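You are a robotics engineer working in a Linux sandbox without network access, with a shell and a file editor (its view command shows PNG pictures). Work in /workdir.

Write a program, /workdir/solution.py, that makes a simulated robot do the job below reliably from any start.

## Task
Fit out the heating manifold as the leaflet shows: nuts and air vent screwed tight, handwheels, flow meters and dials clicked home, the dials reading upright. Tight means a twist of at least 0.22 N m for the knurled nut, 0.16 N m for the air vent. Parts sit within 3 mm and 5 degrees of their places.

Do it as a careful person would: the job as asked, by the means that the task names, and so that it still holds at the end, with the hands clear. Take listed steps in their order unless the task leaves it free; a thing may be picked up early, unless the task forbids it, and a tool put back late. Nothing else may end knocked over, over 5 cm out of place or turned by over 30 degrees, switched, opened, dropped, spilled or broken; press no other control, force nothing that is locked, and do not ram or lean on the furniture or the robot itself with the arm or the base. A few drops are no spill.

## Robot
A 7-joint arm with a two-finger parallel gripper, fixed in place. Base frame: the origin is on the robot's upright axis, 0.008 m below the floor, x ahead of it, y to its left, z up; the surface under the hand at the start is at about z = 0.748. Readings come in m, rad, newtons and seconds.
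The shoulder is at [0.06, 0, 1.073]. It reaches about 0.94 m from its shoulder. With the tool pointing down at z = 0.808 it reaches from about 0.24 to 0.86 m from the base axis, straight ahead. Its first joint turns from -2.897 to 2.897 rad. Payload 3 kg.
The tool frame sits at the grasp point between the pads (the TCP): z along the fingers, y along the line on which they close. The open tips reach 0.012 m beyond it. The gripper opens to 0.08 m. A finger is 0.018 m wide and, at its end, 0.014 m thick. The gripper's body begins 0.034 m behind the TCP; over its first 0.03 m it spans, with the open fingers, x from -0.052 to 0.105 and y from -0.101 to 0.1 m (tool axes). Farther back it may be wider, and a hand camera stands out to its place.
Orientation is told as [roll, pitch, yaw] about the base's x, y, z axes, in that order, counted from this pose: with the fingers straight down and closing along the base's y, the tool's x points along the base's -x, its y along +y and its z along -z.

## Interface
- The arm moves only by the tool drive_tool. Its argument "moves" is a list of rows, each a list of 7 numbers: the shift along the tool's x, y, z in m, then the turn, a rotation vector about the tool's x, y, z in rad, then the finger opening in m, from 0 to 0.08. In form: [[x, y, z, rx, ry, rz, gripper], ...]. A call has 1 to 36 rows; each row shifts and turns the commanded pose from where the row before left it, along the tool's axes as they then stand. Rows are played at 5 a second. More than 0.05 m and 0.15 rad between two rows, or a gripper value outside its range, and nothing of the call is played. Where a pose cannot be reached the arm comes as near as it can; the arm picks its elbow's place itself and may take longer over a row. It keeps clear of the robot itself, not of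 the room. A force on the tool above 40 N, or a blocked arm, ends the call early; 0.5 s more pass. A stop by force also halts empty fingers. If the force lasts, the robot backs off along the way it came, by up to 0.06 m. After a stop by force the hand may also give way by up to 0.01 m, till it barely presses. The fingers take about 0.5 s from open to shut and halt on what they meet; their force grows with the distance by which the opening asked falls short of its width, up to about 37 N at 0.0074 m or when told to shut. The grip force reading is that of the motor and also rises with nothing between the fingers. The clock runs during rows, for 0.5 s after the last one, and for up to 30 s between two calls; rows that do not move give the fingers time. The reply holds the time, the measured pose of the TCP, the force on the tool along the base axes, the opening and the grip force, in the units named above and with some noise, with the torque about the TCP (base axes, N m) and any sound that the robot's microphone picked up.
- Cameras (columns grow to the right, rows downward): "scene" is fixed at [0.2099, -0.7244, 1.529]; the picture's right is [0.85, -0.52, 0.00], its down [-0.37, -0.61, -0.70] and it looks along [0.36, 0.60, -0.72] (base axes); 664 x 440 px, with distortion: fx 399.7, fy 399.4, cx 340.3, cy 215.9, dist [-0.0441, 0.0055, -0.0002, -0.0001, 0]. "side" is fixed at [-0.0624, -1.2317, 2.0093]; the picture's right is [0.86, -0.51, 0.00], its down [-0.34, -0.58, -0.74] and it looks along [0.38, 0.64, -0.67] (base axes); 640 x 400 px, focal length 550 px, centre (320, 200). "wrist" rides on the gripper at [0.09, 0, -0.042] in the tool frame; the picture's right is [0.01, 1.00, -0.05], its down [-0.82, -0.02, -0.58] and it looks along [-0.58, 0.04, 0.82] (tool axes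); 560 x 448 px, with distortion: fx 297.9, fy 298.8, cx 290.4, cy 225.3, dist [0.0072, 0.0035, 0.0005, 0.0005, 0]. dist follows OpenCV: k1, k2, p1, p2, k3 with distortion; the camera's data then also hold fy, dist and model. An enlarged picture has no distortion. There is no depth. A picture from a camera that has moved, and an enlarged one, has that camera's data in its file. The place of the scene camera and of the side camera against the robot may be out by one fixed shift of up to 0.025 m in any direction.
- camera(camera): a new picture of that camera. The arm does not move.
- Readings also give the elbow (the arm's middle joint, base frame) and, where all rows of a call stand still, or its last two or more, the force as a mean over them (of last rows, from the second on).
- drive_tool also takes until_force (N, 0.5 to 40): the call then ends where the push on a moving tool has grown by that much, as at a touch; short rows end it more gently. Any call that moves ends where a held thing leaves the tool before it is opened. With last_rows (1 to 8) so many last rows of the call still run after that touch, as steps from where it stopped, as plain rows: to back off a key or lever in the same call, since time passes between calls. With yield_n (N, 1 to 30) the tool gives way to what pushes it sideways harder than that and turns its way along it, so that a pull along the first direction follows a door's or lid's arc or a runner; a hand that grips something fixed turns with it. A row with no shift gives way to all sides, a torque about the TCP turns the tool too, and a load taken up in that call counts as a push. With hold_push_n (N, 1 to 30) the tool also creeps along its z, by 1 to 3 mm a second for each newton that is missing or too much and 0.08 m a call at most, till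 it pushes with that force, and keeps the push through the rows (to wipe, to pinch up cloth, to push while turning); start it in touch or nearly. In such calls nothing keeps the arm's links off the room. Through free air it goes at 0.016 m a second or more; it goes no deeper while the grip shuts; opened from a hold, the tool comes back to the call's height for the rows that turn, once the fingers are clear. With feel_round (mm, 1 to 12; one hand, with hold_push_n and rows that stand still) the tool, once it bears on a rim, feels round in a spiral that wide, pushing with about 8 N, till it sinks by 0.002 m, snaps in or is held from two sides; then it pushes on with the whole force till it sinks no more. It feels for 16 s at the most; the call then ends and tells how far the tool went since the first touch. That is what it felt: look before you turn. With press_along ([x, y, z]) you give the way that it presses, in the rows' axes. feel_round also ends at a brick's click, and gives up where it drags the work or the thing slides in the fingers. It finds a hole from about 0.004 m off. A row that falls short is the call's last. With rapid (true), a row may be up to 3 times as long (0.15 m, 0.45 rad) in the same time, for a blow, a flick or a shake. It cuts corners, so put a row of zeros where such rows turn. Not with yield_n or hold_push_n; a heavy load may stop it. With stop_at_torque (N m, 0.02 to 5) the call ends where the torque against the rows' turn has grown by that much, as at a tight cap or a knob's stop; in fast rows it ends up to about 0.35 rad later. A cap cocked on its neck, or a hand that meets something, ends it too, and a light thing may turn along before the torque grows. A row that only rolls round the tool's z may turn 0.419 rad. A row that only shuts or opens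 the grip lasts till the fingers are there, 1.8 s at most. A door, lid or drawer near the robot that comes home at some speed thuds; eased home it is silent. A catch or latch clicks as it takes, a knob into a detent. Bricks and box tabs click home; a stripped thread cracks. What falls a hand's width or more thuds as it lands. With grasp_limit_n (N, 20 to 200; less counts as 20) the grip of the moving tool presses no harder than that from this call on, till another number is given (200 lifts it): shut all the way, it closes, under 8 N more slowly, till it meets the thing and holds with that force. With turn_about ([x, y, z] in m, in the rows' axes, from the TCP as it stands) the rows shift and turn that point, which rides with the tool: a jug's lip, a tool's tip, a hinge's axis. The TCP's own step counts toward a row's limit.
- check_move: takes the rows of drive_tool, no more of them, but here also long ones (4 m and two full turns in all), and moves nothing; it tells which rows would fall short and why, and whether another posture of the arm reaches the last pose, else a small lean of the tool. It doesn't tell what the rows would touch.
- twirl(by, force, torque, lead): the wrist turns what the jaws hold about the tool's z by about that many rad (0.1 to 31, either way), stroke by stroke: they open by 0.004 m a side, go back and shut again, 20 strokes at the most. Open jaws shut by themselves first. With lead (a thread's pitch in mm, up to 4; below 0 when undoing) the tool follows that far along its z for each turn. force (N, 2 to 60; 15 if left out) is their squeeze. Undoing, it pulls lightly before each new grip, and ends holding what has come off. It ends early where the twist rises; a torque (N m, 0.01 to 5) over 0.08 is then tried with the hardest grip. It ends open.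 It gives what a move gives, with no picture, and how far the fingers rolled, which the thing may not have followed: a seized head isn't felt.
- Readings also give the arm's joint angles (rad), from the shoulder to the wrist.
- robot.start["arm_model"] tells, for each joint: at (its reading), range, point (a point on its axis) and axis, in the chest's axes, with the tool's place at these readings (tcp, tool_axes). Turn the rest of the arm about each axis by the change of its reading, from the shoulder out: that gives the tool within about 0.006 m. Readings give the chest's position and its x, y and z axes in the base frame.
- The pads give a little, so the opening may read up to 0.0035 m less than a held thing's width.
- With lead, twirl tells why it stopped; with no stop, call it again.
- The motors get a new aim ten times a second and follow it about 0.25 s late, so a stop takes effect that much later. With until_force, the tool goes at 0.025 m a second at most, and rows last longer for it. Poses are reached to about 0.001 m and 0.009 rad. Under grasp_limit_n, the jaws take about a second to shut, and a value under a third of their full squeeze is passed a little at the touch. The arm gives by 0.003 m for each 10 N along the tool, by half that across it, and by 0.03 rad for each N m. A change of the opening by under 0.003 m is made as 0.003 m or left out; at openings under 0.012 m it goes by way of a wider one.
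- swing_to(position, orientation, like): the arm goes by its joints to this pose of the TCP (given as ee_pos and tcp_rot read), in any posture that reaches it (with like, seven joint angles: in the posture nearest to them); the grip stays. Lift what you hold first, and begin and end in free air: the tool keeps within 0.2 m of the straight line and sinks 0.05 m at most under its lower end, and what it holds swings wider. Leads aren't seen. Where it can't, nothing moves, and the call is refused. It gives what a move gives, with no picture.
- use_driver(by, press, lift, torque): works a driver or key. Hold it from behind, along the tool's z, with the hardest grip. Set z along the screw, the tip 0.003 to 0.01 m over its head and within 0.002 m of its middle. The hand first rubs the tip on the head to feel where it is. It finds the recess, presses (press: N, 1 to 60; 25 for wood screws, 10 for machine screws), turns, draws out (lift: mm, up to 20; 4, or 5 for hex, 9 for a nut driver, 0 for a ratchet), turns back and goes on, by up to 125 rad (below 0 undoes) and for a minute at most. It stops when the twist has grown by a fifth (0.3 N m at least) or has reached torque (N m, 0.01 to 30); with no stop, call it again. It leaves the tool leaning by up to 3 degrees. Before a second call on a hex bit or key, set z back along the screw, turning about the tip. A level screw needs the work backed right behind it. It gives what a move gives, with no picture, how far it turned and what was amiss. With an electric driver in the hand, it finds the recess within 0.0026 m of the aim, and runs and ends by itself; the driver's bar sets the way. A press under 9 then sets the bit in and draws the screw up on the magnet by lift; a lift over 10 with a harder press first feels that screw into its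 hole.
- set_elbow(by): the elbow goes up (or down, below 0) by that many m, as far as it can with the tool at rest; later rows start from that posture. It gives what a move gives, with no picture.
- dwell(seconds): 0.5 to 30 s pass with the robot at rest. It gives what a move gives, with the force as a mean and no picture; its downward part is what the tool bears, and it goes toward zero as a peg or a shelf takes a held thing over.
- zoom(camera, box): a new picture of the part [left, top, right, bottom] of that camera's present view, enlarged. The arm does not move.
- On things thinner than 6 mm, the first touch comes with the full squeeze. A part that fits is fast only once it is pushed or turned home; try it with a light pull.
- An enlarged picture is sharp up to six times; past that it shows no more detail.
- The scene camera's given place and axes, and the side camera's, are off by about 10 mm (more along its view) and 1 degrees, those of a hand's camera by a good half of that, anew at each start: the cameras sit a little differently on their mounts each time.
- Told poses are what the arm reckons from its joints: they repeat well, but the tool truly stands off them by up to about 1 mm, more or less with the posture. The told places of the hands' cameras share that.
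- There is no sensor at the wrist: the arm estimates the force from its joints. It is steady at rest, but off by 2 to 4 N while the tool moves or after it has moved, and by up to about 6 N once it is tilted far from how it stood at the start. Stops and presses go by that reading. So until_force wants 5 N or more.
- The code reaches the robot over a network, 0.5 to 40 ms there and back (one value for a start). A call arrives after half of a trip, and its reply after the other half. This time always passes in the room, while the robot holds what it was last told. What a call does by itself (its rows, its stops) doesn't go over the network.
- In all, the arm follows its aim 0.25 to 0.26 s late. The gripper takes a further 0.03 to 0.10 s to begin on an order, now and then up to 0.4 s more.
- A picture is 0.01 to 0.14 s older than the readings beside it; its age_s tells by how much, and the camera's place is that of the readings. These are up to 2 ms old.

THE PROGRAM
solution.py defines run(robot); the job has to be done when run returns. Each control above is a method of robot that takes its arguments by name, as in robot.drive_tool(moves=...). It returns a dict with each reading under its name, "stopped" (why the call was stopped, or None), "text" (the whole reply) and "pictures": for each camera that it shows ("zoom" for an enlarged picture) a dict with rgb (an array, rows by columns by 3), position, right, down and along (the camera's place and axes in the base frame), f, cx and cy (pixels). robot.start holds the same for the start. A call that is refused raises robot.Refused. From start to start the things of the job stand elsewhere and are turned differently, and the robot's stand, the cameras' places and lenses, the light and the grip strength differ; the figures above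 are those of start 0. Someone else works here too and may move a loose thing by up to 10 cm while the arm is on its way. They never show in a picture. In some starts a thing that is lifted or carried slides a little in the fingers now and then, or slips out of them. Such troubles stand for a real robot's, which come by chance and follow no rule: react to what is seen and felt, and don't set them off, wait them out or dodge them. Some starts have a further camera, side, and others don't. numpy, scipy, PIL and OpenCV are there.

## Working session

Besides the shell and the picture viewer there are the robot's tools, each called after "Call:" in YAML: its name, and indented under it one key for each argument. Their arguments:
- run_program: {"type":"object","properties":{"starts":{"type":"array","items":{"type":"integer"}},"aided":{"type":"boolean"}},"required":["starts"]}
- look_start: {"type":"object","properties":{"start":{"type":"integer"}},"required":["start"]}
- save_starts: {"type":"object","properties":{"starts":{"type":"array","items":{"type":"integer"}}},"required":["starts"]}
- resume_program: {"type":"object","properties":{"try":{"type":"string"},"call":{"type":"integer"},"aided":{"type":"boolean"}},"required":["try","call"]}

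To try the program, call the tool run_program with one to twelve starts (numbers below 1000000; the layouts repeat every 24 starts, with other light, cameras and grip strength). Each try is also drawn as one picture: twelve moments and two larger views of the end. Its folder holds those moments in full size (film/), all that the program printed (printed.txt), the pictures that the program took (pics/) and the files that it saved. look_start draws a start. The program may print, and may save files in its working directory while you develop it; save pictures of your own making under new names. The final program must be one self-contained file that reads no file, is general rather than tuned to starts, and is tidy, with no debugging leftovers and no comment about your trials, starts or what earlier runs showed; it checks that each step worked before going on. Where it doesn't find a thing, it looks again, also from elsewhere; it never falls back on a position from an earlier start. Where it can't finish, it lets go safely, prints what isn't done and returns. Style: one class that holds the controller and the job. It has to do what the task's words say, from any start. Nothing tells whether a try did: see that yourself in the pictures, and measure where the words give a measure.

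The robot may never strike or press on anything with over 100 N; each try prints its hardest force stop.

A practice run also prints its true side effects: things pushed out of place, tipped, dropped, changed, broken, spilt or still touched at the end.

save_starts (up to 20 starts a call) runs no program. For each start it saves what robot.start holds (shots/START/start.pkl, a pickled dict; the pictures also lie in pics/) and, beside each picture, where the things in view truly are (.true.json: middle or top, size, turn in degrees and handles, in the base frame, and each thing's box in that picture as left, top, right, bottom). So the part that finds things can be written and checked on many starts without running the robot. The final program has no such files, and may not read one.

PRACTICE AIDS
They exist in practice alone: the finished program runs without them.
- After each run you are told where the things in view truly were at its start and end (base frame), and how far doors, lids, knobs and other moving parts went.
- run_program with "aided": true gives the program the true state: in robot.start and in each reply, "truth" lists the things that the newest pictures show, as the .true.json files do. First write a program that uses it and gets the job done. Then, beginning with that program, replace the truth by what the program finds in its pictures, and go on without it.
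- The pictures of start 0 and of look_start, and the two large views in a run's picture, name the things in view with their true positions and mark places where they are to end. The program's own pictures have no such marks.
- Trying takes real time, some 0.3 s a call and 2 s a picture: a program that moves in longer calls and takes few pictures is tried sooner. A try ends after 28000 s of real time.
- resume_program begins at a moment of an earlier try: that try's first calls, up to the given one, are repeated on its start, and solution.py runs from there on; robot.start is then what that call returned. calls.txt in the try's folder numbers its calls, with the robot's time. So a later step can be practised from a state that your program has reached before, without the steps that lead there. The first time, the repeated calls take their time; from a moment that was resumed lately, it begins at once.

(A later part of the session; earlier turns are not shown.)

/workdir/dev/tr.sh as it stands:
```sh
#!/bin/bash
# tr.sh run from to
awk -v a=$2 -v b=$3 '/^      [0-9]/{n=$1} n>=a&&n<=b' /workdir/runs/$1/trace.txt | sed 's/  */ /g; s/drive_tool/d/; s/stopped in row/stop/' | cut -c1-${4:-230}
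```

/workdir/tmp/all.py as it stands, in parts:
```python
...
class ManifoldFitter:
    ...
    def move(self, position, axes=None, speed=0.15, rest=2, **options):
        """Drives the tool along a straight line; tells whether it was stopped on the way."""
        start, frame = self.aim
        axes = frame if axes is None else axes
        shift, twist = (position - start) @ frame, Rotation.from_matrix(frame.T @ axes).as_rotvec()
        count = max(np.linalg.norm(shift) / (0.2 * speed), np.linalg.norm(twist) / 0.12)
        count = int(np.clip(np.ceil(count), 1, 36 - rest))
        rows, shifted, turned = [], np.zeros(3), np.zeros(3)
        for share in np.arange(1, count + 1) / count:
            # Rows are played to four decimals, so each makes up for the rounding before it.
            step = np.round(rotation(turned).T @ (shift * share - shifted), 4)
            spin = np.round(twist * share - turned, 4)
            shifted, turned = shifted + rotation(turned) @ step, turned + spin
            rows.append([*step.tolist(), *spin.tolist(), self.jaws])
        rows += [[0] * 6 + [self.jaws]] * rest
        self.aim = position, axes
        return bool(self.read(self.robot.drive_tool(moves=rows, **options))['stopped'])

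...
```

Call:
run_program:
  starts: [73,0,7,4,5,9]
  aided: true

```text
start 73: the program ran to its end; ended at 1456 s after 460 calls; force stops 0; side effects: none; picture: runs/015_start73/film.png
truly, at the start (base frame, m): valve insert middle [0.787, 0.322, 0.764], turned -65.0 degrees; valve insert middle [0.599, 0.378, 0.764], turned 126.0 degrees; valve insert middle [0.752, 0.378, 0.764], turned -39.0 degrees; knurled nut middle [0.773, 0.259, 0.75], turned 62.0 degrees; knurled nut middle [0.576, 0.551, 0.75], turned -128.0 degrees; knurled nut middle [0.489, 0.337, 0.75], turned -116.0 degrees; blue handwheel middle [0.492, -0.118, 0.753], turned -90.0 degrees; green handwheel middle [0.62, -0.113, 0.753], turned -105.0 degrees; yellow handwheel middle [0.587, -0.182, 0.753], turned -74.0 degrees; flow meter middle [0.882, -0.254, 0.753], turned 47.0 degrees; flow meter middle [0.809, 0.018, 0.753], turned -82.0 degrees; flow meter middle [0.886, -0.204, 0.753], turned -105.0 degrees; pressure gauge middle [0.773, 0.138, 0.761], turned 21.0 degrees; dial thermometer middle [0.54, -0.266, 0.761], turned 102.0 degrees; air vent middle [0.461, -0.246, 0.758], turned -92.0 degrees; meter block middle [0.735, -0.206, 0.766], turned -57.0 degrees
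truly, at the end (base frame, m): valve insert middle [0.668, 0.141, 0.821], turned -49.0 degrees; valve insert middle [0.674, 0.085, 0.821], turned -116.0 degrees; valve insert middle [0.661, 0.197, 0.821], turned -9.0 degrees; knurled nut middle [0.674, 0.085, 0.813], turned 119.0 degrees; knurled nut middle [0.668, 0.141, 0.813], turned -132.0 degrees; knurled nut middle [0.661, 0.197, 0.813], turned -94.0 degrees; blue handwheel middle [0.661, 0.197, 0.842], turned -140.0 degrees; green handwheel middle [0.668, 0.141, 0.842], turned -95.0 degrees; yellow handwheel middle [0.674, 0.085, 0.842], turned -119.0 degrees; flow meter middle [0.6, 0.076, 0.826], turned 170.0 degrees; flow meter middle [0.587, 0.188, 0.826], turned 167.0 degrees; flow meter middle [0.593, 0.132, 0.826], turned -122.0 degrees; pressure gauge middle [0.655, 0.255, 0.818], turned -83.0 degrees; dial thermometer middle [0.58, 0.246, 0.818], turned -83.0 degrees; air vent middle [0.681, 0.027, 0.825], turned 62.0 degrees; valve block middle [0.67, 0.51, 0.766], turned -78.0 degrees
REFUSED swing_to it found no way there; nothing moved
trouble 267 the arm found no free way
REFUSED swing_to it found no way there; nothing moved
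REFUSED swing_to it found no way there; nothing moved
REFUSED swing_to it found no way there; nothing moved
trouble 306 the arm found no free way
REFUSED swing_to it found no way there; nothing moved
REFUSED swing_to it found no way there; nothing moved
REFUSED swing_to it found no way there; nothing moved
trouble 343 the arm found no free way
|Vf|Vf|V|K|KT0.06T0.05T0.22|K|As|Bf|G|Y|F|Fsss|Fs|P|T fitted 15 t 1456 real 1558 cpu 90 yaw -83.6

start 0: the program ran to its end; ended at 638 s after 288 calls; force stops 0; side effects: none; picture: runs/015_start0/film.png
truly, at the start (base frame, m): valve insert middle [0.727, 0.046, 0.77], turned -150.0 degrees; valve insert middle [0.79, 0.072, 0.77], turned 141.0 degrees; valve insert middle [0.605, 0.261, 0.77], turned 123.0 degrees; knurled nut middle [0.798, 0.294, 0.755], turned 23.0 degrees; knurled nut middle [0.504, 0.197, 0.755], turned 8.0 degrees; knurled nut middle [0.847, 0.111, 0.755], turned 170.0 degrees; blue handwheel middle [0.561, -0.478, 0.759], turned -93.0 degrees; green handwheel middle [0.578, -0.319, 0.759], turned -96.0 degrees; yellow handwheel middle [0.548, -0.397, 0.759], turned -95.0 degrees; flow meter middle [0.472, -0.283, 0.759], turned 150.0 degrees; flow meter middle [0.744, -0.178, 0.759], turned 139.0 degrees; flow meter middle [0.475, -0.503, 0.759], turned 11.0 degrees; pressure gauge middle [0.55, 0.108, 0.767], turned 68.0 degrees; dial thermometer middle [0.355, -0.475, 0.767], turned -15.0 degrees; air vent middle [0.487, -0.377, 0.764], turned -106.0 degrees; valve block middle [0.687, 0.196, 0.757], turned -110.0 degrees
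truly, at the end (base frame, m): valve insert middle [0.656, -0.105, 0.831], turned -155.0 degrees; valve insert middle [0.663, -0.046, 0.831], turned 167.0 degrees; valve insert middle [0.356, -0.338, 0.756], turned 125.0 degrees; knurled nut middle [0.798, 0.294, 0.755], turned 23.0 degrees; knurled nut middle [0.504, 0.197, 0.755], turned 8.0 degrees; knurled nut middle [0.847, 0.111, 0.755], turned 170.0 degrees; blue handwheel middle [0.561, -0.478, 0.759], turned -93.0 degrees; green handwheel middle [0.578, -0.319, 0.759], turned -96.0 degrees; yellow handwheel middle [0.548, -0.397, 0.759], turned -95.0 degrees; flow meter middle [0.472, -0.283, 0.759], turned 150.0 degrees; flow meter middle [0.744, -0.178, 0.759], turned 139.0 degrees; flow meter middle [0.475, -0.503, 0.759], turned 11.0 degrees; pressure gauge middle [0.55, 0.108, 0.767], turned 68.0 degrees; dial thermometer middle [0.355, -0.475, 0.767], turned -15.0 degrees; air vent middle [0.487, -0.377, 0.764], turned -106.0 degrees; meter block middle [0.697, -0.445, 0.757], turned 103.0 degrees
heard thud 65
trouble 65 the valve insert slipped out of the fingers
survey 83 2 air blu flo flo flo flo gre knu knu knu pre the val val105 yel
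trouble 111 the valve insert slipped out of the fingers
survey 130 2 air blu flo flo flo gre knu knu knu pre the val105 yel
heard thud 218
trouble 218 the valve insert slipped out of the fingers
survey 235 2 air blu flo flo flo gre knu knu knu pre the val105 yel
Stopped because the valve insert could not be taken the right way round. Not fitted: valve insert, knurled nut, knurled nut, knurled nut, air vent, blue handwheel, green handwheel, yellow handwheel, flow meter, flow meter, flow meter, pressure gauge, thermometer.
trouble 288 the valve insert could not be taken the right way round
|V|V|Vsssssssssss fitted 2 t 638 real 681 cpu 134 yaw -96.6

start 7: the program ran to its end; ended at 1221 s after 406 calls; force stops 0; side effects: none; picture: runs/015_start7/film.png
truly, at the start (base frame, m): valve insert middle [0.715, 0.433, 0.758], turned -28.0 degrees; valve insert middle [0.344, 0.417, 0.758], turned -123.0 degrees; valve insert middle [0.402, 0.424, 0.758], turned -129.0 degrees; knurled nut middle [0.407, 0.362, 0.743], turned -3.0 degrees; knurled nut middle [0.748, 0.333, 0.743], turned -160.0 degrees; knurled nut middle [0.439, -0.105, 0.743], turned 132.0 degrees; blue handwheel middle [0.499, 0.523, 0.746], turned -88.0 degrees; green handwheel middle [0.487, -0.045, 0.746], turned -45.0 degrees; yellow handwheel middle [0.547, -0.101, 0.746], turned -86.0 degrees; flow meter middle [0.481, -0.272, 0.747], turned -74.0 degrees; flow meter middle [0.758, 0.003, 0.747], turned 105.0 degrees; flow meter middle [0.781, -0.103, 0.747], turned -43.0 degrees; pressure gauge middle [0.749, 0.259, 0.755], turned -92.0 degrees; dial thermometer middle [0.724, 0.135, 0.755], turned 95.0 degrees; air vent middle [0.759, -0.304, 0.751], turned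 106.0 degrees
truly, at the end (base frame, m): valve insert middle [0.631, 0.106, 0.817], turned -47.0 degrees; valve insert middle [0.626, 0.164, 0.817], turned -129.0 degrees; valve insert middle [0.621, 0.223, 0.817], turned -139.0 degrees; knurled nut middle [0.621, 0.223, 0.81], turned -117.0 degrees; knurled nut middle [0.631, 0.106, 0.81], turned 79.0 degrees; knurled nut middle [0.626, 0.164, 0.81], turned 19.0 degrees; blue handwheel middle [0.621, 0.223, 0.84], turned -26.0 degrees; green handwheel middle [0.626, 0.164, 0.84], turned -91.0 degrees; yellow handwheel middle [0.631, 0.106, 0.84], turned -76.0 degrees; flow meter middle [0.337, 0.375, 0.747], turned 149.0 degrees; flow meter middle [0.758, 0.003, 0.747], turned 105.0 degrees; flow meter middle [0.781, -0.103, 0.747], turned -43.0 degrees; pressure gauge middle [0.749, 0.259, 0.755], turned -92.0 degrees; dial thermometer middle [0.724, 0.135, 0.755], turned 95.0 degrees; air vent middle [0.636, 0.045, 0.822], turned -64.0 degrees; valve block middle [0.602, 0.523, 0.744], turned -60.0 degrees
trouble 93 the fingers did not close on the knurled nut
trouble 254 the arm found no free way
trouble 286 the arm found no free way
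trouble 315 the flow meter slipped out of the fingers
trouble 340 the arm found no free way
trouble 372 the arm found no free way
Stopped because the arm found no free way. Not fitted: flow meter, flow meter, flow meter, pressure gauge, thermometer.
trouble 401 the arm found no free way
|V|V|V|K|K|K|As|B|Gf|Y|Fsssss fitted 10 t 1221 real 1303 cpu 130 yaw -85.2

start 4: the program ran to its end; ended at 789 s after 182 calls; force stops 0; side effects: none; picture: runs/015_start4/film.png
truly, at the start (base frame, m): valve insert middle [0.836, 0.417, 0.756], turned -88.0 degrees; valve insert middle [0.736, 0.138, 0.756], turned 135.0 degrees; valve insert middle [0.581, 0.414, 0.756], turned -106.0 degrees; knurled nut middle [0.488, 0.005, 0.741], turned 179.0 degrees; knurled nut middle [0.473, -0.073, 0.741], turned -3.0 degrees; knurled nut middle [0.73, 0.247, 0.741], turned -53.0 degrees; blue handwheel middle [0.61, -0.162, 0.745], turned -97.0 degrees; green handwheel middle [0.57, -0.217, 0.745], turned -101.0 degrees; yellow handwheel middle [0.587, 0.356, 0.745], turned -110.0 degrees; flow meter middle [0.837, -0.255, 0.745], turned -91.0 degrees; flow meter middle [0.513, -0.14, 0.745], turned -114.0 degrees; flow meter middle [0.745, -0.052, 0.745], turned 99.0 degrees; pressure gauge middle [0.502, 0.161, 0.753], turned -50.0 degrees; dial thermometer middle [0.44, -0.283, 0.753], turned -4.0 degrees; air vent middle [0.425, -0.169, 0.749], turned -140.0 degrees
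truly, at the end (base frame, m): valve insert middle [0.661, 0.053, 0.814], turned 99.0 degrees; valve insert middle [0.663, 0.11, 0.814], turned -31.0 degrees; valve insert middle [0.664, 0.169, 0.814], turned -78.0 degrees; knurled nut middle [0.664, 0.168, 0.807], turned -30.0 degrees; knurled nut middle [0.663, 0.11, 0.807], turned 61.0 degrees; knurled nut middle [0.661, 0.052, 0.807], turned 122.0 degrees; blue handwheel middle [0.61, -0.162, 0.745], turned -97.0 degrees; green handwheel middle [0.57, -0.217, 0.745], turned -101.0 degrees; yellow handwheel middle [0.587, 0.356, 0.745], turned -110.0 degrees; flow meter middle [0.837, -0.255, 0.745], turned -91.0 degrees; flow meter middle [0.513, -0.14, 0.745], turned -114.0 degrees; flow meter middle [0.745, -0.052, 0.745], turned 99.0 degrees; pressure gauge middle [0.502, 0.161, 0.753], turned -50.0 degrees; dial thermometer middle [0.44, -0.283, 0.753], turned -4.0 degrees; air vent middle [0.425, -0.169, 0.749], turned -140.0 degrees; leaflet middle [0.921, 0.063, 0.861], turned -96.0 degrees
survey 35 3 air blu flo flo flo gre knu knu knu pre the val val val yel
trouble 147 the fingers did not close on the knurled nut
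Stopped because the knurled nut did not screw tight. Not fitted: knurled nut, air vent, blue handwheel, green handwheel, yellow handwheel, flow meter, flow meter, flow meter, pressure gauge, thermometer.
trouble 182 the knurled nut did not screw tight
|V|V|Vs|K|KT0.07T0.27|K fitted 5 t 789 real 910 cpu 65 yaw -91.3

start 5: the program ran to its end; ended at 1839 s after 493 calls; force stops 0; side effects: none; picture: runs/015_start5/film.png
truly, at the start (base frame, m): valve insert middle [0.612, 0.554, 0.77], turned -56.0 degrees; valve insert middle [0.803, 0.135, 0.77], turned 119.0 degrees; valve insert middle [0.525, 0.519, 0.77], turned -139.0 degrees; knurled nut middle [0.574, 0.45, 0.754], turned 59.0 degrees; knurled nut middle [0.761, 0.292, 0.754], turned -74.0 degrees; knurled nut middle [0.439, 0.309, 0.754], turned 49.0 degrees; blue handwheel middle [0.622, -0.149, 0.757], turned -100.0 degrees; green handwheel middle [0.531, -0.141, 0.757], turned -63.0 degrees; yellow handwheel middle [0.554, -0.211, 0.757], turned -102.0 degrees; flow meter middle [0.702, -0.232, 0.758], turned 42.0 degrees; flow meter middle [0.61, -0.342, 0.758], turned 87.0 degrees; flow meter middle [0.87, -0.096, 0.758], turned -107.0 degrees; pressure gauge middle [0.502, 0.234, 0.766], turned -91.0 degrees; dial thermometer middle [0.467, -0.065, 0.766], turned -123.0 degrees; air vent middle [0.87, -0.303, 0.763], turned -14.0 degrees
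truly, at the end (base frame, m): valve insert middle [0.683, 0.098, 0.832], turned -72.0 degrees; valve insert middle [0.689, 0.036, 0.832], turned -24.0 degrees; valve insert middle [0.676, 0.159, 0.832], turned -144.0 degrees; knurled nut middle [0.676, 0.159, 0.824], turned 24.0 degrees; knurled nut middle [0.689, 0.036, 0.824], turned 152.0 degrees; knurled nut middle [0.683, 0.097, 0.824], turned 30.0 degrees; blue handwheel middle [0.676, 0.159, 0.856], turned -163.0 degrees; green handwheel middle [0.683, 0.097, 0.856], turned 74.0 degrees; yellow handwheel middle [0.443, -0.238, 0.757], turned -72.0 degrees; flow meter middle [0.702, -0.232, 0.758], turned 42.0 degrees; flow meter middle [0.61, -0.342, 0.758], turned 87.0 degrees; flow meter middle [0.87, -0.096, 0.758], turned -107.0 degrees; pressure gauge middle [0.502, 0.234, 0.766], turned -91.0 degrees; dial thermometer middle [0.467, -0.065, 0.766], turned -123.0 degrees; air vent middle [0.695, -0.028, 0.837], turned 131.0 degrees; meter block middle [0.752, -0.229, 0.755], turned 69.0 degrees
heard thud 95
trouble 95 the knurled nut slipped out of the fingers
survey 113 2 air blu flo flo flo gre knu knu knu pre the90 yel
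trouble 236 the green handwheel slipped out of the fingers
survey 254 2 flo flo flo gre pre pre90 the yel
heard thud 278
trouble 278 the yellow handwheel slipped out of the fingers
survey 295 2 flo flo flo pre pre90 pre90 yel
trouble 311 the yellow handwheel did not go onto its seat
survey 333 2 flo flo flo pre the yel180
heard thud 395
trouble 395 the yellow handwheel slipped out of the fingers
survey 413 2 flo flo flo pre the yel180
trouble 423 the yellow handwheel slipped out of the fingers
survey 441 2 flo flo flo pre the the90 yel180
Stopped because the yellow handwheel could not be taken the right way round. Not fitted: yellow handwheel, flow meter, flow meter, flow meter, pressure gauge, thermometer.
trouble 493 the yellow handwheel could not be taken the right way round
|V|V|V|K|K|Ks|Asfff|B|G|Yfffsssssssssss fitted 9 t 1838 real 2203 cpu 578 yaw -84.5

start 9: the program ran to its end; ended at 858 s after 205 calls; force stops 0; side effects: none; picture: runs/015_start9/film.png
truly, at the start (base frame, m): valve insert middle [0.557, 0.21, 0.77], turned -68.0 degrees; valve insert middle [0.668, 0.261, 0.77], turned -30.0 degrees; valve insert middle [0.821, -0.009, 0.77], turned 90.0 degrees; knurled nut middle [0.493, -0.208, 0.756], turned -164.0 degrees; knurled nut middle [0.483, 0.104, 0.756], turned -51.0 degrees; knurled nut middle [0.604, 0.175, 0.756], turned -102.0 degrees; blue handwheel middle [0.606, -0.486, 0.759], turned -57.0 degrees; green handwheel middle [0.482, -0.354, 0.759], turned -79.0 degrees; yellow handwheel middle [0.55, -0.335, 0.759], turned -96.0 degrees; flow meter middle [0.766, -0.257, 0.759], turned 111.0 degrees; flow meter middle [0.809, -0.126, 0.759], turned 81.0 degrees; flow meter middle [0.778, -0.206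, 0.759], turned -43.0 degrees; pressure gauge middle [0.736, 0.069, 0.767], turned -10.0 degrees; dial thermometer middle [0.414, -0.329, 0.767], turned -106.0 degrees; air vent middle [0.637, -0.628, 0.763], turned -85.0 degrees
truly, at the end (base frame, m): valve insert middle [0.688, -0.081, 0.826], turned -74.0 degrees; valve insert middle [0.682, -0.137, 0.826], turned -35.0 degrees; valve insert middle [0.676, -0.192, 0.826], turned 84.0 degrees; knurled nut middle [0.676, -0.192, 0.818], turned 48.0 degrees; knurled nut middle [0.681, -0.137, 0.818], turned -131.0 degrees; knurled nut middle [0.687, -0.082, 0.818], turned 131.0 degrees; blue handwheel middle [0.606, -0.486, 0.759], turned -57.0 degrees; green handwheel middle [0.482, -0.354, 0.759], turned -79.0 degrees; yellow handwheel middle [0.55, -0.335, 0.759], turned -96.0 degrees; flow meter middle [0.766, -0.257, 0.759], turned 111.0 degrees; flow meter middle [0.809, -0.126, 0.759], turned 81.0 degrees; flow meter middle [0.778, -0.206, 0.759], turned -43.0 degrees; pressure gauge middle [0.736, 0.069, 0.767], turned -10.0 degrees; dial thermometer middle [0.414, -0.329, 0.767], turned -106.0 degrees; air vent middle [0.57, -0.422, 0.763], turned -25.0 degrees; meter block middle [0.732, -0.412, 0.757], turned -43.0 degrees
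Stopped because the air vent did not screw tight. Not fitted: air vent, blue handwheel, green handwheel, yellow handwheel, flow meter, flow meter, flow meter, pressure gauge, thermometer.
trouble 205 the air vent did not screw tight
|V|V|V|KT0.26|K|KT0.28|AssffT0.01T0.01T-0.02T-0.07T0.00 fitted 6 t 858 real 961 cpu 46 yaw -95.9
```

```bash
cd /workdir; grep -v '^      ' runs/015_start0/trace.txt | cut -c1-130 | head -90
```

```text
   survey air blu flo flo flo gre knu knu knu pre the val val val yel 35s
STEP 0 valve insert (-60, 40) after call 40 t 95.6
   inspect valve insert 0 moved [0.1 0.3 0. ] e1.29 c4.1 15
   plan valve insert [-192.   153.3    0. ] room 3 pitch 0 level 35.5 to seat
   foot [-60.4  40.1  61.2] False
   seat [-60.6  40.    0. ] feels 0 [-60.4  40.1  61.2]
STEP 1 valve insert (0, 40) after call 57 t 127.0
   inspect valve insert 0 moved [-0.3  0.   0. ] e1.24 c4.0 14
   plan valve insert [-359.5  -52.3    0. ] room 3 pitch 0 level 35.5 to seat
   TROUBLE the valve insert slipped out of the fingers
   survey air blu flo flo flo flo gre knu knu knu pre the val val105 yel 28s
   inspect valve insert 0 moved [-0.6  0.   0. ] e1.32 c4.2 15
   inspect valve insert 0 moved [0.4 0.2 0. ] e1.29 c4.0 15
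   plan valve insert [-159.7   93.7    0. ] room 2 pitch 0 level 35.5 to seat
   foot [-0.2 40.3 60.5] False
   seat [-0.2 40.1  0. ] feels 0 [-0.2 40.3 60.5]
STEP 2 valve insert (60, 40) after call 103 t 234.8
   inspect valve insert 105 moved [-1.9 -0.4  0.4] e0.86 c3.7 14
   plan valve insert [-352.9  -78.7   15.1] room 3 pitch 0 level 35.5 to None
   TROUBLE the valve insert slipped out of the fingers
   survey air blu flo flo flo gre knu knu knu pre the val105 yel 28s
   inspect valve insert 105 moved [-0.3 -0.6  0.6] e1.00 c3.7 13
   plan valve insert [-367.6 -169.2   15.1] room 3 pitch 0 level 35.5 to None
   foot [ 254.5 -227.7   14.9] True
   inspect valve insert 105 moved [ 2.2 -1.5 -3.3] e0.94 c3.7 13
   plan valve insert [ 255.9 -224.4   15.1] room 3 pitch 0 level 35.5 to None
   foot [ 254.  -230.4   15. ] True
   inspect valve insert 105 moved [ 2.7 -0.4 -3.2] e0.91 c3.8 13
   plan valve insert [ 254.  -226.8   15.1] room 3 pitch 5 level 35.5 to None
   foot [ 254.1 -227.4   15.1] True
   inspect valve insert 105 moved [ 0.3 -0.1 -0.1] e0.95 c3.7 13
   plan valve insert [ 254.2 -227.    15.1] room 3 pitch 0 level 35.5 to None
   foot [ 286.7 -229.1   15. ] True
   inspect valve insert 105 moved [-0.4 -0.6 -0.1] e0.96 c3.0 13
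   plan valve insert [ 287.3 -229.4   15.1] room 3 pitch 0 level 35.5 to None
   foot [ 253.9 -229.8   14.9] True
   inspect valve insert 105 moved [-0.1 -0.4  0.9] e0.92 c3.8 13
   plan valve insert [ 254.3 -230.1   15.1] room 3 pitch 5 level 35.5 to None
   foot [ 254.2 -228.    15.2] True
   inspect valve insert 105 moved [0.2 0.6 0.2] e0.97 c3.6 13
   plan valve insert [ 253.5 -227.9   15.1] room 3 pitch 0 level 35.5 to None
   TROUBLE the valve insert slipped out of the fingers
   survey air blu flo flo flo gre knu knu knu pre the val105 yel 25s
   inspect valve insert 105 moved [-1.1  1.1 -0.9] e0.89 c3.7 13
   plan valve insert [ 241.2 -269.7   15.1] room 3 pitch 5 level 35.5 to None
   foot [ 286.7 -231.4   14.7] True
   inspect valve insert 105 moved [ 3.  -1.3  4.8] e0.84 c3.8 13
   plan valve insert [ 287.6 -226.9   15.1] room 3 pitch 0 level 35.5 to None
   foot [ 287.  -231.8   15. ] True
   inspect valve insert 105 moved [-2.5  1.5 -4.4] e0.88 c4.0 13
   plan valve insert [ 285.6 -235.6   15.1] room 3 pitch 5 level 35.5 to None
   foot [ 286.3 -229.    14.8] True
   inspect valve insert 105 moved [ 3.4 -0.   5.2] e0.88 c3.9 13
   plan valve insert [ 285.7 -224.2   15.1] room 3 pitch 5 level 35.5 to None
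   foot [ 286.6 -229.5   14.9] True
   TROUBLE the valve insert could not be taken the right way round
```

```bash
cd /workdir && for a in "0 62 65" "0 107 111" "0 214 218" "5 92 95" "5 233 236" "5 275 278" "5 392 395" "5 420 423" "7 311 315"; do set -- $a; echo == $a; dev/tr.sh 015_start$1 $2 $3 150 | grep -v err; done
```

```text
== 0 62 65
 62 135.2 d 6 [54.8 3. -0.2 0. 0. 0. ] > [605.3 261.1 849.6] F [1.1, -1.4, -0.8] Mz 0.0 o 0.0242 0.0 
 63 138.6 d 14 [ 0. 0. 65.9 0. 0. 0. ] 10 > [605.7 261.3 783.4] F [0.5, 0.9, -0.5] Mz 0.08 o 0.0242 0.1 
 64 139.7 d 2 [0. 0. 0. 0. 0. 0.] > [605.6 261.3 783.3] F [0.1, 1.1, -0.6] Mz 0.08 o 0.0112 37.0 
 65 141.9 d 9 [ -0.5 0. -159.6 0. 0. 0. ] > [605.3 261.1 943.6] F [0.4, -0.4, -2.4] Mz -0.08 o 0.0 26.6 stop 9: the held thing left the tool; the comm
 TROUBLE the valve insert slipped out of the fingers
== 0 107 111
 107 240.9 camera wrist >
 inspect valve insert 105 moved [-1.9 -0.4 0.4] e0.86 c3.7 14
 plan valve insert [-352.9 -78.7 15.1] room 3 pitch 0 level 35.5 to None
 108 243.3 d 6 [56.4 2.8 -0.1 0. 0. -7.2] > [544.2 254.8 827.9] F [2.8, -1.1, -0.1] Mz -0.09 o 0.0242 0.2 
 109 246.7 d 14 [ 0. 0. 66.1 0. 0. 0. ] 10 > [544.1 254.4 762.2] F [0.0, -0.5, 0.6] Mz -0.01 o 0.0242 0.0 
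 110 247.8 d 2 [0. 0. 0. 0. 0. 0.] > [544. 254.3 762.3] F [-0.1, -0.7, 0.6] Mz -0.01 o 0.0109 37.2 
 111 249.3 d 10 [ 0.1 -0.2 -181. 0. 0. 0. ] > [543.6 255. 884. ] F [-0.3, -0.2, -1.1] Mz -0.01 o 0.0 26.0 stop 6: the held thing left the tool; the co
 TROUBLE the valve insert slipped out of the fingers
== 0 214 218
 214 479.9 d 6 [55.2 3.2 -0.4 0. 0. -4.2] > [ 350.9 -358.7 828.2] F [1.1, -0.4, -0.1] Mz 0.07 o 0.027 0.0 
 215 483.2 d 14 [ 0. 0. 66.4 0. 0. 0. ] 10 > [ 351. -358.7 761.8] F [0.3, -1.2, 1.7] Mz -0.02 o 0.027 0.1 
 216 484.4 d 2 [0. 0. 0. 0. 0. 0.] > [ 351. -358.7 761.9] F [0.7, -1.3, 1.8] Mz -0.02 o 0.0112 37.0 
 217 486.9 d 10 [ 0.2 -0.1 -181. 0. 0. 0. ] > [ 351.2 -358.2 942.8] F [1.8, -0.5, -1.3] Mz 0.11 o 0.0112 37.6 
 218 489.4 swing_to [-0.83, -0.11, 0.0, 2.57, 0.0, 0.68, -2.36] 2.43 > [ 352.8 -348.7 943. ] F [0.3, -1.1, 0.2] Mz 0.02 o 0.0 28.7 the held thing left
 TROUBLE the valve insert slipped out of the fingers
== 5 92 95
 92 186.1 d 5 [42.6 3.3 -0.2 0. 0. 0. ] > [761.4 291. 851.3] F [0.8, -1.6, -0.1] Mz 0.14 o 0.0467 0.1 
 93 190.5 d 19 [ 0. 0. 90.8 0. 0. 0. ] 10 > [761.2 291.6 759.5] F [0.5, -1.4, -0.2] Mz 0.15 o 0.0467 0.0 
 94 191.6 d 2 [0. 0. 0. 0. 0. 0.] > [761.3 291.5 759.6] F [0.6, -1.2, -0.4] Mz 0.17 o 0.0325 43.3 
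 95 193.5 d 10 [ 0.1 0.1 -181. 0. 0. 0. ] > [760.8 291.3 909.1] F [-0.8, -0.9, -2.0] Mz 0.13 o 0.0 29.9 stop 7: the held thing left the tool; the comm
 TROUBLE the knurled nut slipped out of the fingers
== 5 233 236
 233 880.0 d 6 [51. 2.8 0.2 0. 0. 0. ] > [ 531.1 -141.5 826.7] F [0.7, -0.1, -2.5] Mz -0.01 o 0.0476 0.1 
 234 883.4 d 14 [ 0. 0. 66.2 0. 0. 0. ] 10 > [ 530.9 -141.5 759.8] F [1.1, 0.9, -1.0] Mz 0.22 o 0.0476 0.1 
 235 884.5 d 2 [0. 0. 0. 0. 0. 0.] > [ 530.9 -141.5 760.1] F [1.2, 0.7, -1.0] Mz 0.27 o 0.0351 43.1 
 236 885.8 d 10 [ -0.1 -0.2 -181. 0. 0. 0. ] > [ 530.3 -141.6 841.7] F [1.1, -0.9, 1.0] Mz 0.1 o 0.0 32.8 stop 4: the held thing left the tool; the co
 TROUBLE the green handwheel slipped out of the fingers
== 5 275 278
 275 975.4 d 6 [ 50.8 -0.7 0.1 0. 0. 196.3] > [ 553.7 -211.7 826.4] F [0.8, 1.3, -0.1] Mz 0.0 o 0.0481 0.0 
 276 978.7 d 14 [ 0. 0. 66.3 0. 0. 0. ] 10 > [ 553.6 -211.7 760.6] F [0.2, -1.1, 1.0] Mz 0.27 o 0.0481 0.1 
 277 979.9 d 2 [0. 0. 0. 0. 0. 0.] > [ 553.6 -211.7 760.4] F [0.2, -1.2, 1.1] Mz 0.3 o 0.0351 42.2 
 278 982.1 d 10 [ 0.1 0. -181. 0. 0. 0. ] > [ 553.3 -211.6 941.6] F [-1.1, -1.3, -0.4] Mz -0.11 o 0.0 31.8 stop 10: the held thing left the tool; the 
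 TROUBLE the yellow handwheel slipped out of the fingers
== 5 392 395
 392 1445.2 d 2 [0. 0. 0. 0. 0. 0.] > [ 442.6 -238. 761.3] F [0.2, -1.6, 0.5] Mz 0.02 o 0.0351 42.8 
 393 1447.7 d 10 [ 15.7 0.2 -179.6 0. 0. 0. ] > [ 441.9 -238.1 941.6] F [-0.4, -1.5, -0.4] Mz -0.04 o 0.0351 42.9 
 394 1448.6 swing_to [-0.67, -0.05, 0.12, 2.48, -0.0, 0.8, -0.06] 0.08 > [ 441.9 -238. 941.4] F [0.1, -2.6, -0.8] Mz -0.03 o 0.0351 43.0 
 395 1450.0 d 10 [-13.5 0. 154.3 0. 0. 0. ] > [ 442.5 -237.8 846.9] F [1.0, 0.4, 0.2] Mz 0.13 o 0.0 32.5 stop 5: the held thing left the tool; the com
 TROUBLE the yellow handwheel slipped out of the fingers
== 5 420 423
 420 1537.9 d 2 [0. 0. 0. 0. 0. 0.] > [ 438.3 -263.9 761. ] F [0.4, -0.5, 0.9] Mz 0.16 o 0.0339 42.8 
 421 1540.4 d 10 [ 15.8 -0.4 -179.6 0. 0. 0. ] > [ 438.2 -263.5 941.1] F [-0.1, -1.8, -1.0] Mz 0.01 o 0.0339 42.6 
 422 1541.5 swing_to [-0.67, -0.05, 0.11, 2.48, 0.0, 0.8, -0.06] 0.12 > [ 442.3 -237.9 941.5] F [0.5, -1.6, -0.7] Mz 0.01 o 0.0339 42.9 
 423 1543.8 d 10 [-13.5 0. 154.6 0. 0. 0. ] > [ 442.7 -238.8 794.5] F [-0.6, -0.5, -0.1] Mz 0.04 o 0.0 0.1 stop 9: the held thing left the tool; the c
 TROUBLE the yellow handwheel slipped out of the fingers
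== 7 311 315
 311 1031.0 camera wrist >
 inspect flow meter 99 moved [-0.1 -1.7 -1.7] e0.92 c3.6 5
 plan flow meter [-210.3 -239.2 16.2] room 3 pitch 40 level 44 to seat
 312 1033.2 d 5 [ 35.9 4.7 29.8 -19.4 0. 23.2] > [338.6 388.8 834.6] F [-0.1, -0.4, -0.6] Mz 0.34 o 0.0289 0.0 
 313 1037.1 d 17 [-52.3 0. 62.4 0. 0. 0. ] 10 > [338.2 388.6 753.4] F [-0.4, -1.4, 1.0] Mz 0.34 o 0.0289 0.1 
 314 1038.2 d 2 [0. 0. 0. 0. 0. 0.] > [338.3 388.6 753.4] F [-0.1, -1.4, 1.5] Mz 0.33 o 0.0137 27.6 
 315 1039.3 d 10 [ 114.2 0.3 -136.5 0. 0. 0. ] > [338.4 388.4 833.2] F [-1.1, 0.3, -0.5] Mz 0.24 o 0.0 22.1 stop 4: the held thing left the tool; the 
 TROUBLE the flow meter slipped out of the fingers
```

```bash
cd /workdir && awk '/^STEP 6/{p=1} p' runs/015_start9/trace.txt | grep -v err | sed 's/  */ /g; s/drive_tool/d/' | cut -c1-150 | head -52
```

```text
STEP 6 air vent (122, 40) after call 144 t 684.3
 145 689.9 swing_to [-0.49, 1.01, -0.5, 1.13, -0.0, 0.58, -2.14] 0.0 > [ 635.5 -634.4 944.1] F [-0.9, 0.9, -0.3] Mz 0.14 o 0.0416 0.0 
 146 690.8 d 2 [0. 0. 0. 0. 0. 0.] > [ 635.7 -634.2 944.1] F [-1.6, 0.8, -0.7] Mz 0.29 o 0.0447 0.2 
 147 692.7 d 7 [-104.2 17.4 61.7 0. 0. 0. ] > [ 636.5 -584.1 832.7] F [-0.2, 1.4, -0.2] Mz 0.09 o 0.0447 0.0 
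 148 692.7 camera wrist >
 inspect air vent 90 moved [-0. -1.9 7.6] e0.76 c3.7 9
 plan air vent [515.8 43.1 16. ] room 3 pitch 40 level 28 to None
 149 695.2 d 6 [ 41.6 -0.5 31. -29.6 77.7 -190.4] > [ 637.3 -635.5 832.1] F [0.0, 1.1, 0.1] Mz -0.02 o 0.0447 0.0 
 150 698.5 d 14 [-42.9 0. 51.2 0. 0. 0. ] 10 > [ 636.9 -636.4 766.3] F [-0.4, 0.3, 0.3] Mz 0.13 o 0.0447 0.0 
 151 699.7 d 2 [0. 0. 0. 0. 0. 0.] > [ 636.8 -636.4 765.6] F [-1.3, 0.6, 0.7] Mz 0.1 o 0.0288 36.0 
 152 702.2 d 10 [ 114.6 0.3 -136.2 0. 0. 0. ] > [ 637.1 -636.3 944. ] F [-1.2, 1.0, -0.2] Mz 0.32 o 0.0288 35.7 
 153 704.8 swing_to [-0.18, -0.1, 0.0, 2.2, 0.0, 0.9, -1.43] 0.05 > [ 591.3 -96.6 1081.4] F [0.5, -0.6, 0.6] Mz -0.11 o 0.0287 35.6 
 154 706.8 swing_to [0.37, 0.09, 0.16, 2.33, -0.64, 1.22, -0.64] 0.02 > [481. 133.5 944. ] F [-1.2, -0.3, 1.1] Mz 0.2 o 0.0287 35.6 
 155 709.3 d 10 [-98.5 0. 117.4 0. 0. 0. ] > [480.9 132.9 790.9] F [-1.8, 0.9, -0.7] Mz 0.27 o 0.0287 36.1 
 156 712.4 d 13 [-18.6 0. 22.2 0. 0. 0. ] 6 > [481.5 133.3 765.6] F [-1.1, 0.4, 0.1] Mz 0.15 o 0.0288 36.1 stopped in row 13: the force on the tool ch
 foot [-296.7 -207.7 16.1] True
 157 713.5 d 2 [0. 0. 0. 0. 0. 0.] > [481.1 133.3 765.6] F [-1.0, 0.6, 0.3] Mz 0.15 o 0.0419 0.1 
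 158 716.1 d 10 [ 114.7 0. -136.5 0. 0. 0. ] > [481. 133.3 943.8] F [-2.0, 1.5, 0.6] Mz 0.32 o 0.0419 0.1 
 159 718.9 swing_to [0.94, -0.16, -0.75, 2.61, 0.7, 0.66, -1.93] 0.04 > [481.2 133.2 944. ] F [0.3, -0.4, 0.7] Mz -0.07 o 0.0419 0.1 
 160 719.8 d 2 [0. 0. 0. 0. 0. 0.] > [481.2 133.3 944.1] F [0.4, -0.4, 0.7] Mz -0.07 o 0.0419 0.1 
 161 721.1 d 4 [ 8.3 3.4 53.8 0. 0. 0. ] > [478.2 153.4 893. ] F [0.4, -0.5, 0.2] Mz 0.11 o 0.0419 0.1 
 162 721.1 camera wrist >
 inspect air vent 90 moved [-3.4 1.4 0.5] e0.90 c2.6 9
 plan air vent [-297.8 -211.7 16. ] room 3 pitch 30 level 28 to 0
 163 723.0 d 4 [16. 0.1 -9. -4.4 0. -7.7] > [478.1 135. 893.2] F [-0.4, -0.3, 1.7] Mz -0.07 o 0.0419 0.1 
 164 728.7 d 26 [ 63.6 0. 110.2 0. 0. 0. ] 10 > [478. 135.4 766.2] F [1.0, 0.0, 2.3] Mz 0.02 o 0.0419 0.0 
 165 729.8 d 2 [0. 0. 0. 0. 0. 0.] > [478. 135.4 766.2] F [1.0, 0.1, 2.3] Mz 0.01 o 0.0286 36.1 
 166 732.3 d 10 [ -89.5 0.1 -154. 0. 0. 0. ] > [478. 135.2 944.1] F [0.9, -0.9, -0.3] Mz -0.17 o 0.0286 36.5 
 167 736.4 swing_to [0.04, 0.55, 0.29, 1.73, -0.04, 1.93, 0.14] 0.01 > [483.7 136.3 944.5] F [-1.8, -1.2, 0.6] Mz 0.2 o 0.0286 36.0 
 168 739.0 d 10 [-125.3 0. 72.3 0. 0. 0. ] > [483.5 136.5 799.2] F [-2.2, -0.9, 0.1] Mz 0.61 o 0.0286 36.2 
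 169 741.6 d 13 [-25.1 0. 14.5 0. 0. 0. ] 6 > [483.6 135.8 780.9] F [-3.1, -1.1, 1.2] Mz 0.41 o 0.0286 35.6 stopped in row 10: the force on the tool c
 foot [-270.5 -205.7 7.2] True
 170 742.7 d 2 [0. 0. 0. 0. 0. 0.] > [483.5 135.7 780.8] F [-2.9, -1.1, 0.8] Mz 0.43 o 0.0416 0.1 
 171 745.0 d 9 [141.2 -0.3 -81.4 0. 0. 0. ] > [483.7 135.5 943.6] F [-2.2, -0.7, 0.8] Mz 0.43 o 0.0416 0.2 
 172 748.2 swing_to [0.31, -0.11, 0.0, 2.57, 0.0, 0.68, 1.3] 0.02 > [481.1 135.6 943.8] F [0.3, -0.7, -0.4] Mz 0.04 o 0.0416 0.0 
 173 749.1 d 2 [0. 0. 0. 0. 0. 0.] > [481.1 135.6 943.9] F [0.3, -0.7, -0.4] Mz 0.04 o 0.0447 0.0 
 174 750.9 d 6 [-51.1 2.7 86.8 0. 0. 0. ] > [512.1 94. 856.8] F [1.7, -0.5, 1.1] Mz 0.01 o 0.0447 0.0 
 175 750.9 camera wrist >
 inspect air vent 0 moved [-0.2 0.2 0. ] e0.90 c3.5 9
 plan air vent [-270.8 -206. 0. ] room 3 pitch 0 level 40 to seat
 176 753.1 d 6 [ 51.3 1. 0.3 0. 0. -196.3] > [481.2 135.2 857. ] F [0.3, -0.7, 1.4] Mz 0.08 o 0.0447 0.1 
 177 756.6 d 15 [ 0. 0. 71. 0. 0. 0.] 10 > [481.3 135.7 786. ] F [-0.1, -0.1, 1.0] Mz -0.06 o 0.0447 0.1 
 178 757.8 d 2 [0. 0. 0. 0. 0. 0.] > [481.3 135.7 786. ] F [0.3, 0.2, 1.1] Mz -0.06 o 0.0287 36.4 
 179 760.1 d 9 [ 0. 0.4 -158.1 0. 0. 0. ] > [481.1 135.2 943.6] F [-0.7, -0.2, -0.5] Mz -0.14 o 0.0287 35.1 
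 180 762.8 swing_to [-0.39, 0.46, 0.0, 1.76, -0.0, 0.92, -0.28] 0.02 > [ 669.7 -249. 944.6] F [-0.5, 0.5, 0.9] Mz -0.06 o 0.0287 35.8 
 181 764.5 d 6 [ 0. 0. 74.4 0. 0. 0. ] > [ 669.1 -248.8 869.5] F [0.5, 0.3, 0.1] Mz -0.14 o 0.0287 36.1 
 182 764.5 camera wrist >
 183 766.1 d 5 [-0.3 -0.2 13.8 0. 0. 0. ] > [ 669.8 -249.1 855.7] F [0.5, -0.7, 1.4] Mz 0.12 o 0.0287 36.2 
 184 767.6 d 7 [ 0. 0. 15.2 0. 0. 0. ] 7 > [ 670. -248.9 852.5] F [-0.1, 0.4, 2.2] Mz 0.05 o 0.0287 35.6 stopped in row 5: the force on the tool chang
 foot [122.3 40.6 72.1] True
 185 784.7 d 5 [0 0 0 0 0 0] 8 5 [-0.0, -0.0, 1.0] > [ 667.1 -253.7 851.8] F [2.5, -3.0, 7.9] Mz -0.06 o 0.0286 35.9 {'the tool went since the first t
 186 801.5 d 5 [0 0 0 0 0 0] 8 5 [0.008999878500492072, 0.00399982733486736, 0.9999515006080382] > [ 663.9 -259.6 845.7] F [-0.1, -1.1, -0.6] Mz -0.02
```

```bash
cd /workdir && for s in 73 4 5 7 9; do echo == $s $(grep -m1 -o 'o 0.01[01][0-9]* [0-9.]*' runs/015_start$s/trace.txt); grep -E "twirl|^   twist|^STEP [3-6]|seat .* feels" runs/015_start$s/trace.txt | awk '/^STEP 3/{p=1} p' | sed -E "s/ +/ /g; s/ F \[[^]]*\]//; s/o 0.0[0-9]* [0-9.]*//; s/the twist at the wrist rose to the torque asked for/ROSE/; s/'fingers rolled': //; s/'strokes': //; s/> \[ ?[-0-9.]+ [-0-9.]+ /z/; s/ after call.*//; s/^ [0-9]+ [0-9.]+ twirl//; s/20 0.3//; s/seat .*feels//" | head -22 | tr '\n' ';' | sed 's/STEP/\n/g'; echo; done
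```

```text
== 73 o 0.0106 27.2

 3 knurled nut (-60, 40);  0 [-60.2 39.8 72.8]; 17  1.5 z821.3] Mz -0.17  {17.0, 7}; 17  1.5 z821. ] Mz 0.06  {8.029, 7}; 5  0 z821.1] Mz -0.05  ROSE {2.548, 5};
 4 knurled nut (0, 40);  0 [-0.2 40.1 72.7]; 17  1.5 z821.8] Mz 0.11  {17.0, 7}; 17  1.5 z820.9] Mz 0.08  {13.456, 7}; 5  0 z821.7] Mz 0.01  {4.992, 3}; twist 0.06; 5  0 z822. ] Mz 0.05  {4.992, 5}; twist 0.04999999999999999; 5  0 z823. ] Mz 0.0  {4.992, 3}; twist 0.22; 5  0 z823.5] Mz -0.07  ROSE {3.735, 4};
 5 knurled nut (60, 40);  0 [59.8 40.2 72.7]; 17  1.5 z822.9] Mz -0.04  {17.0, 7}; 17  1.5 z822.4] Mz 0.0  ROSE {2.025, 3};
 6 air vent (122, 40);  0 [122.2 40.1 64.9];
== 4 o 0.0106 39.3

 3 knurled nut (-60, 40);  0 [-60.7 40.5 72.1]; 17  1.5 z815.2] Mz -0.05  {17.0, 7}; 17  1.5 z815.] Mz -0.04  ROSE {7.051, 5};
 4 knurled nut (0, 40);  0 [-0.5 40. 72.3]; 17  1.5 z815.6] Mz -0.15  {17.0, 7}; 17  1.5 z815.1] Mz -0.09  {13.439, 6}; 5  0 z815.8] Mz -0.17  {4.992, 3}; twist 0.06999999999999999; 5  0 z817.6] Mz -0.19  {4.992, 5}; twist 0.26999999999999996;
 5 knurled nut (60, 40);  0 [59.9 40.7 74.6]; 17  1.5 z821.7] Mz -0.08  {17.0, 7}; 17  1.5 z821.1] Mz 0.0  ROSE {5.812, 7};
== 5 o 0.0116 43.3

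 3 knurled nut (-60, 40);  0 [-60.7 39.5 72.8]; 17  1.5 z832. ] Mz 0.18  {17.0, 7}; 17  1.5 z831.5] Mz 0.26  ROSE {1.047, 3};
 4 knurled nut (0, 40);  0 [-0.3 39.9 72.9]; 17  1.5 z832.1] Mz 0.12  {17.0, 7}; 17  1.5 z832.2] Mz 0.07  ROSE {1.379, 3};
 5 knurled nut (60, 40);  0 [60. 40.2 72.7]; 17  1.5 z832.9] Mz 0.18  {17.0, 7}; 17  1.5 z832. ] Mz -0.05  ROSE {6.231, 6};
 6 air vent (122, 40);  3 [122.2 40.8 68. ]; 17  1.5 z854.5] Mz 0.15  {17.0, 7}; 17  1.5 z854.5] Mz -0.11  ROSE {0.384, 2};  0 [-60.5 40.3 97. ];  0 [-0.5 40.5 97. ];  3 [ 73.2 40.8 106.2];
== 7 o 0.0111 28.3

 3 knurled nut (-60, 40);  0 [-60.8 40.5 73.6]; 17  1.5 z817.4] Mz 0.25  {17.0, 7}; 17  1.5 z814.9] Mz 0.31  ROSE {11.99, 6};
 4 knurled nut (0, 40);  0 [-0.2 40.5 73.9]; 17  1.5 z816.3] Mz 0.13  {17.0, 7}; 17  1.5 z814.6] Mz 0.24  ROSE {7.243, 8};
 5 knurled nut (60, 40);  0 [60.1 40.2 73.9]; 17  1.5 z822.5] Mz 0.11  {17.0, 7}; 17  1.5 z820.5] Mz 0.25  ROSE {4.451, 4};
 6 air vent (122, 40);  0 [122.6 40.5 66.1]; 17  1.5 z834.1] Mz 0.35  {17.0, 7}; 17  1.5 z833. ] Mz 0.27  ROSE {3.595, 3};  0 [-60.5 40.3 97.7];  1 [ 0.4 40.5 97.4];  0 [60.6 41.1 97.2];  0 [ 421.6 -170.2 199.5];  0 [-210.1 -242. 198.6];  0 [-209. -240.9 198.4];
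== 9 o 0.0102 36.1

 3 knurled nut (-60, 40);  0 [-60.1 40.1 73.6]; 17  1.5 z827.2] Mz 0.02  {17.0, 7}; 17  1.5 z825.9] Mz -0.1  {16.755, 6}; 5  0 z826.5] Mz 0.03  {4.992, 3}; twist 0.26;
 4 knurled nut (0, 40);  0 [ 0.1 40.3 73.4]; 17  1.5 z827. ] Mz -0.04  {17.0, 7}; 17  1.5 z826.5] Mz 0.03  ROSE {7.575, 5};
 5 knurled nut (60, 40);  0 [60.3 40.1 73.4]; 17  1.5 z827.2] Mz 0.06  {17.0, 7}; 17  1.5 z826.8] Mz -0.09  {16.93, 6}; 5  0 z827. ] Mz -0.03  {4.992, 3}; twist 0.28;
 6 air vent (122, 40);  2 [134.5 35.1 64.7]; 17  1.5 z842.9] Mz -0.05  the grip shut on nothing {2.443, 2}; 17  1.5 z842.9] Mz -0.04  the jaws are shut, and hold nothing {0.0, 0}; 5  0 z842.9] Mz -0.04  the jaws are shut, and hold nothing {0.0, 0}; twist 0.01;
```

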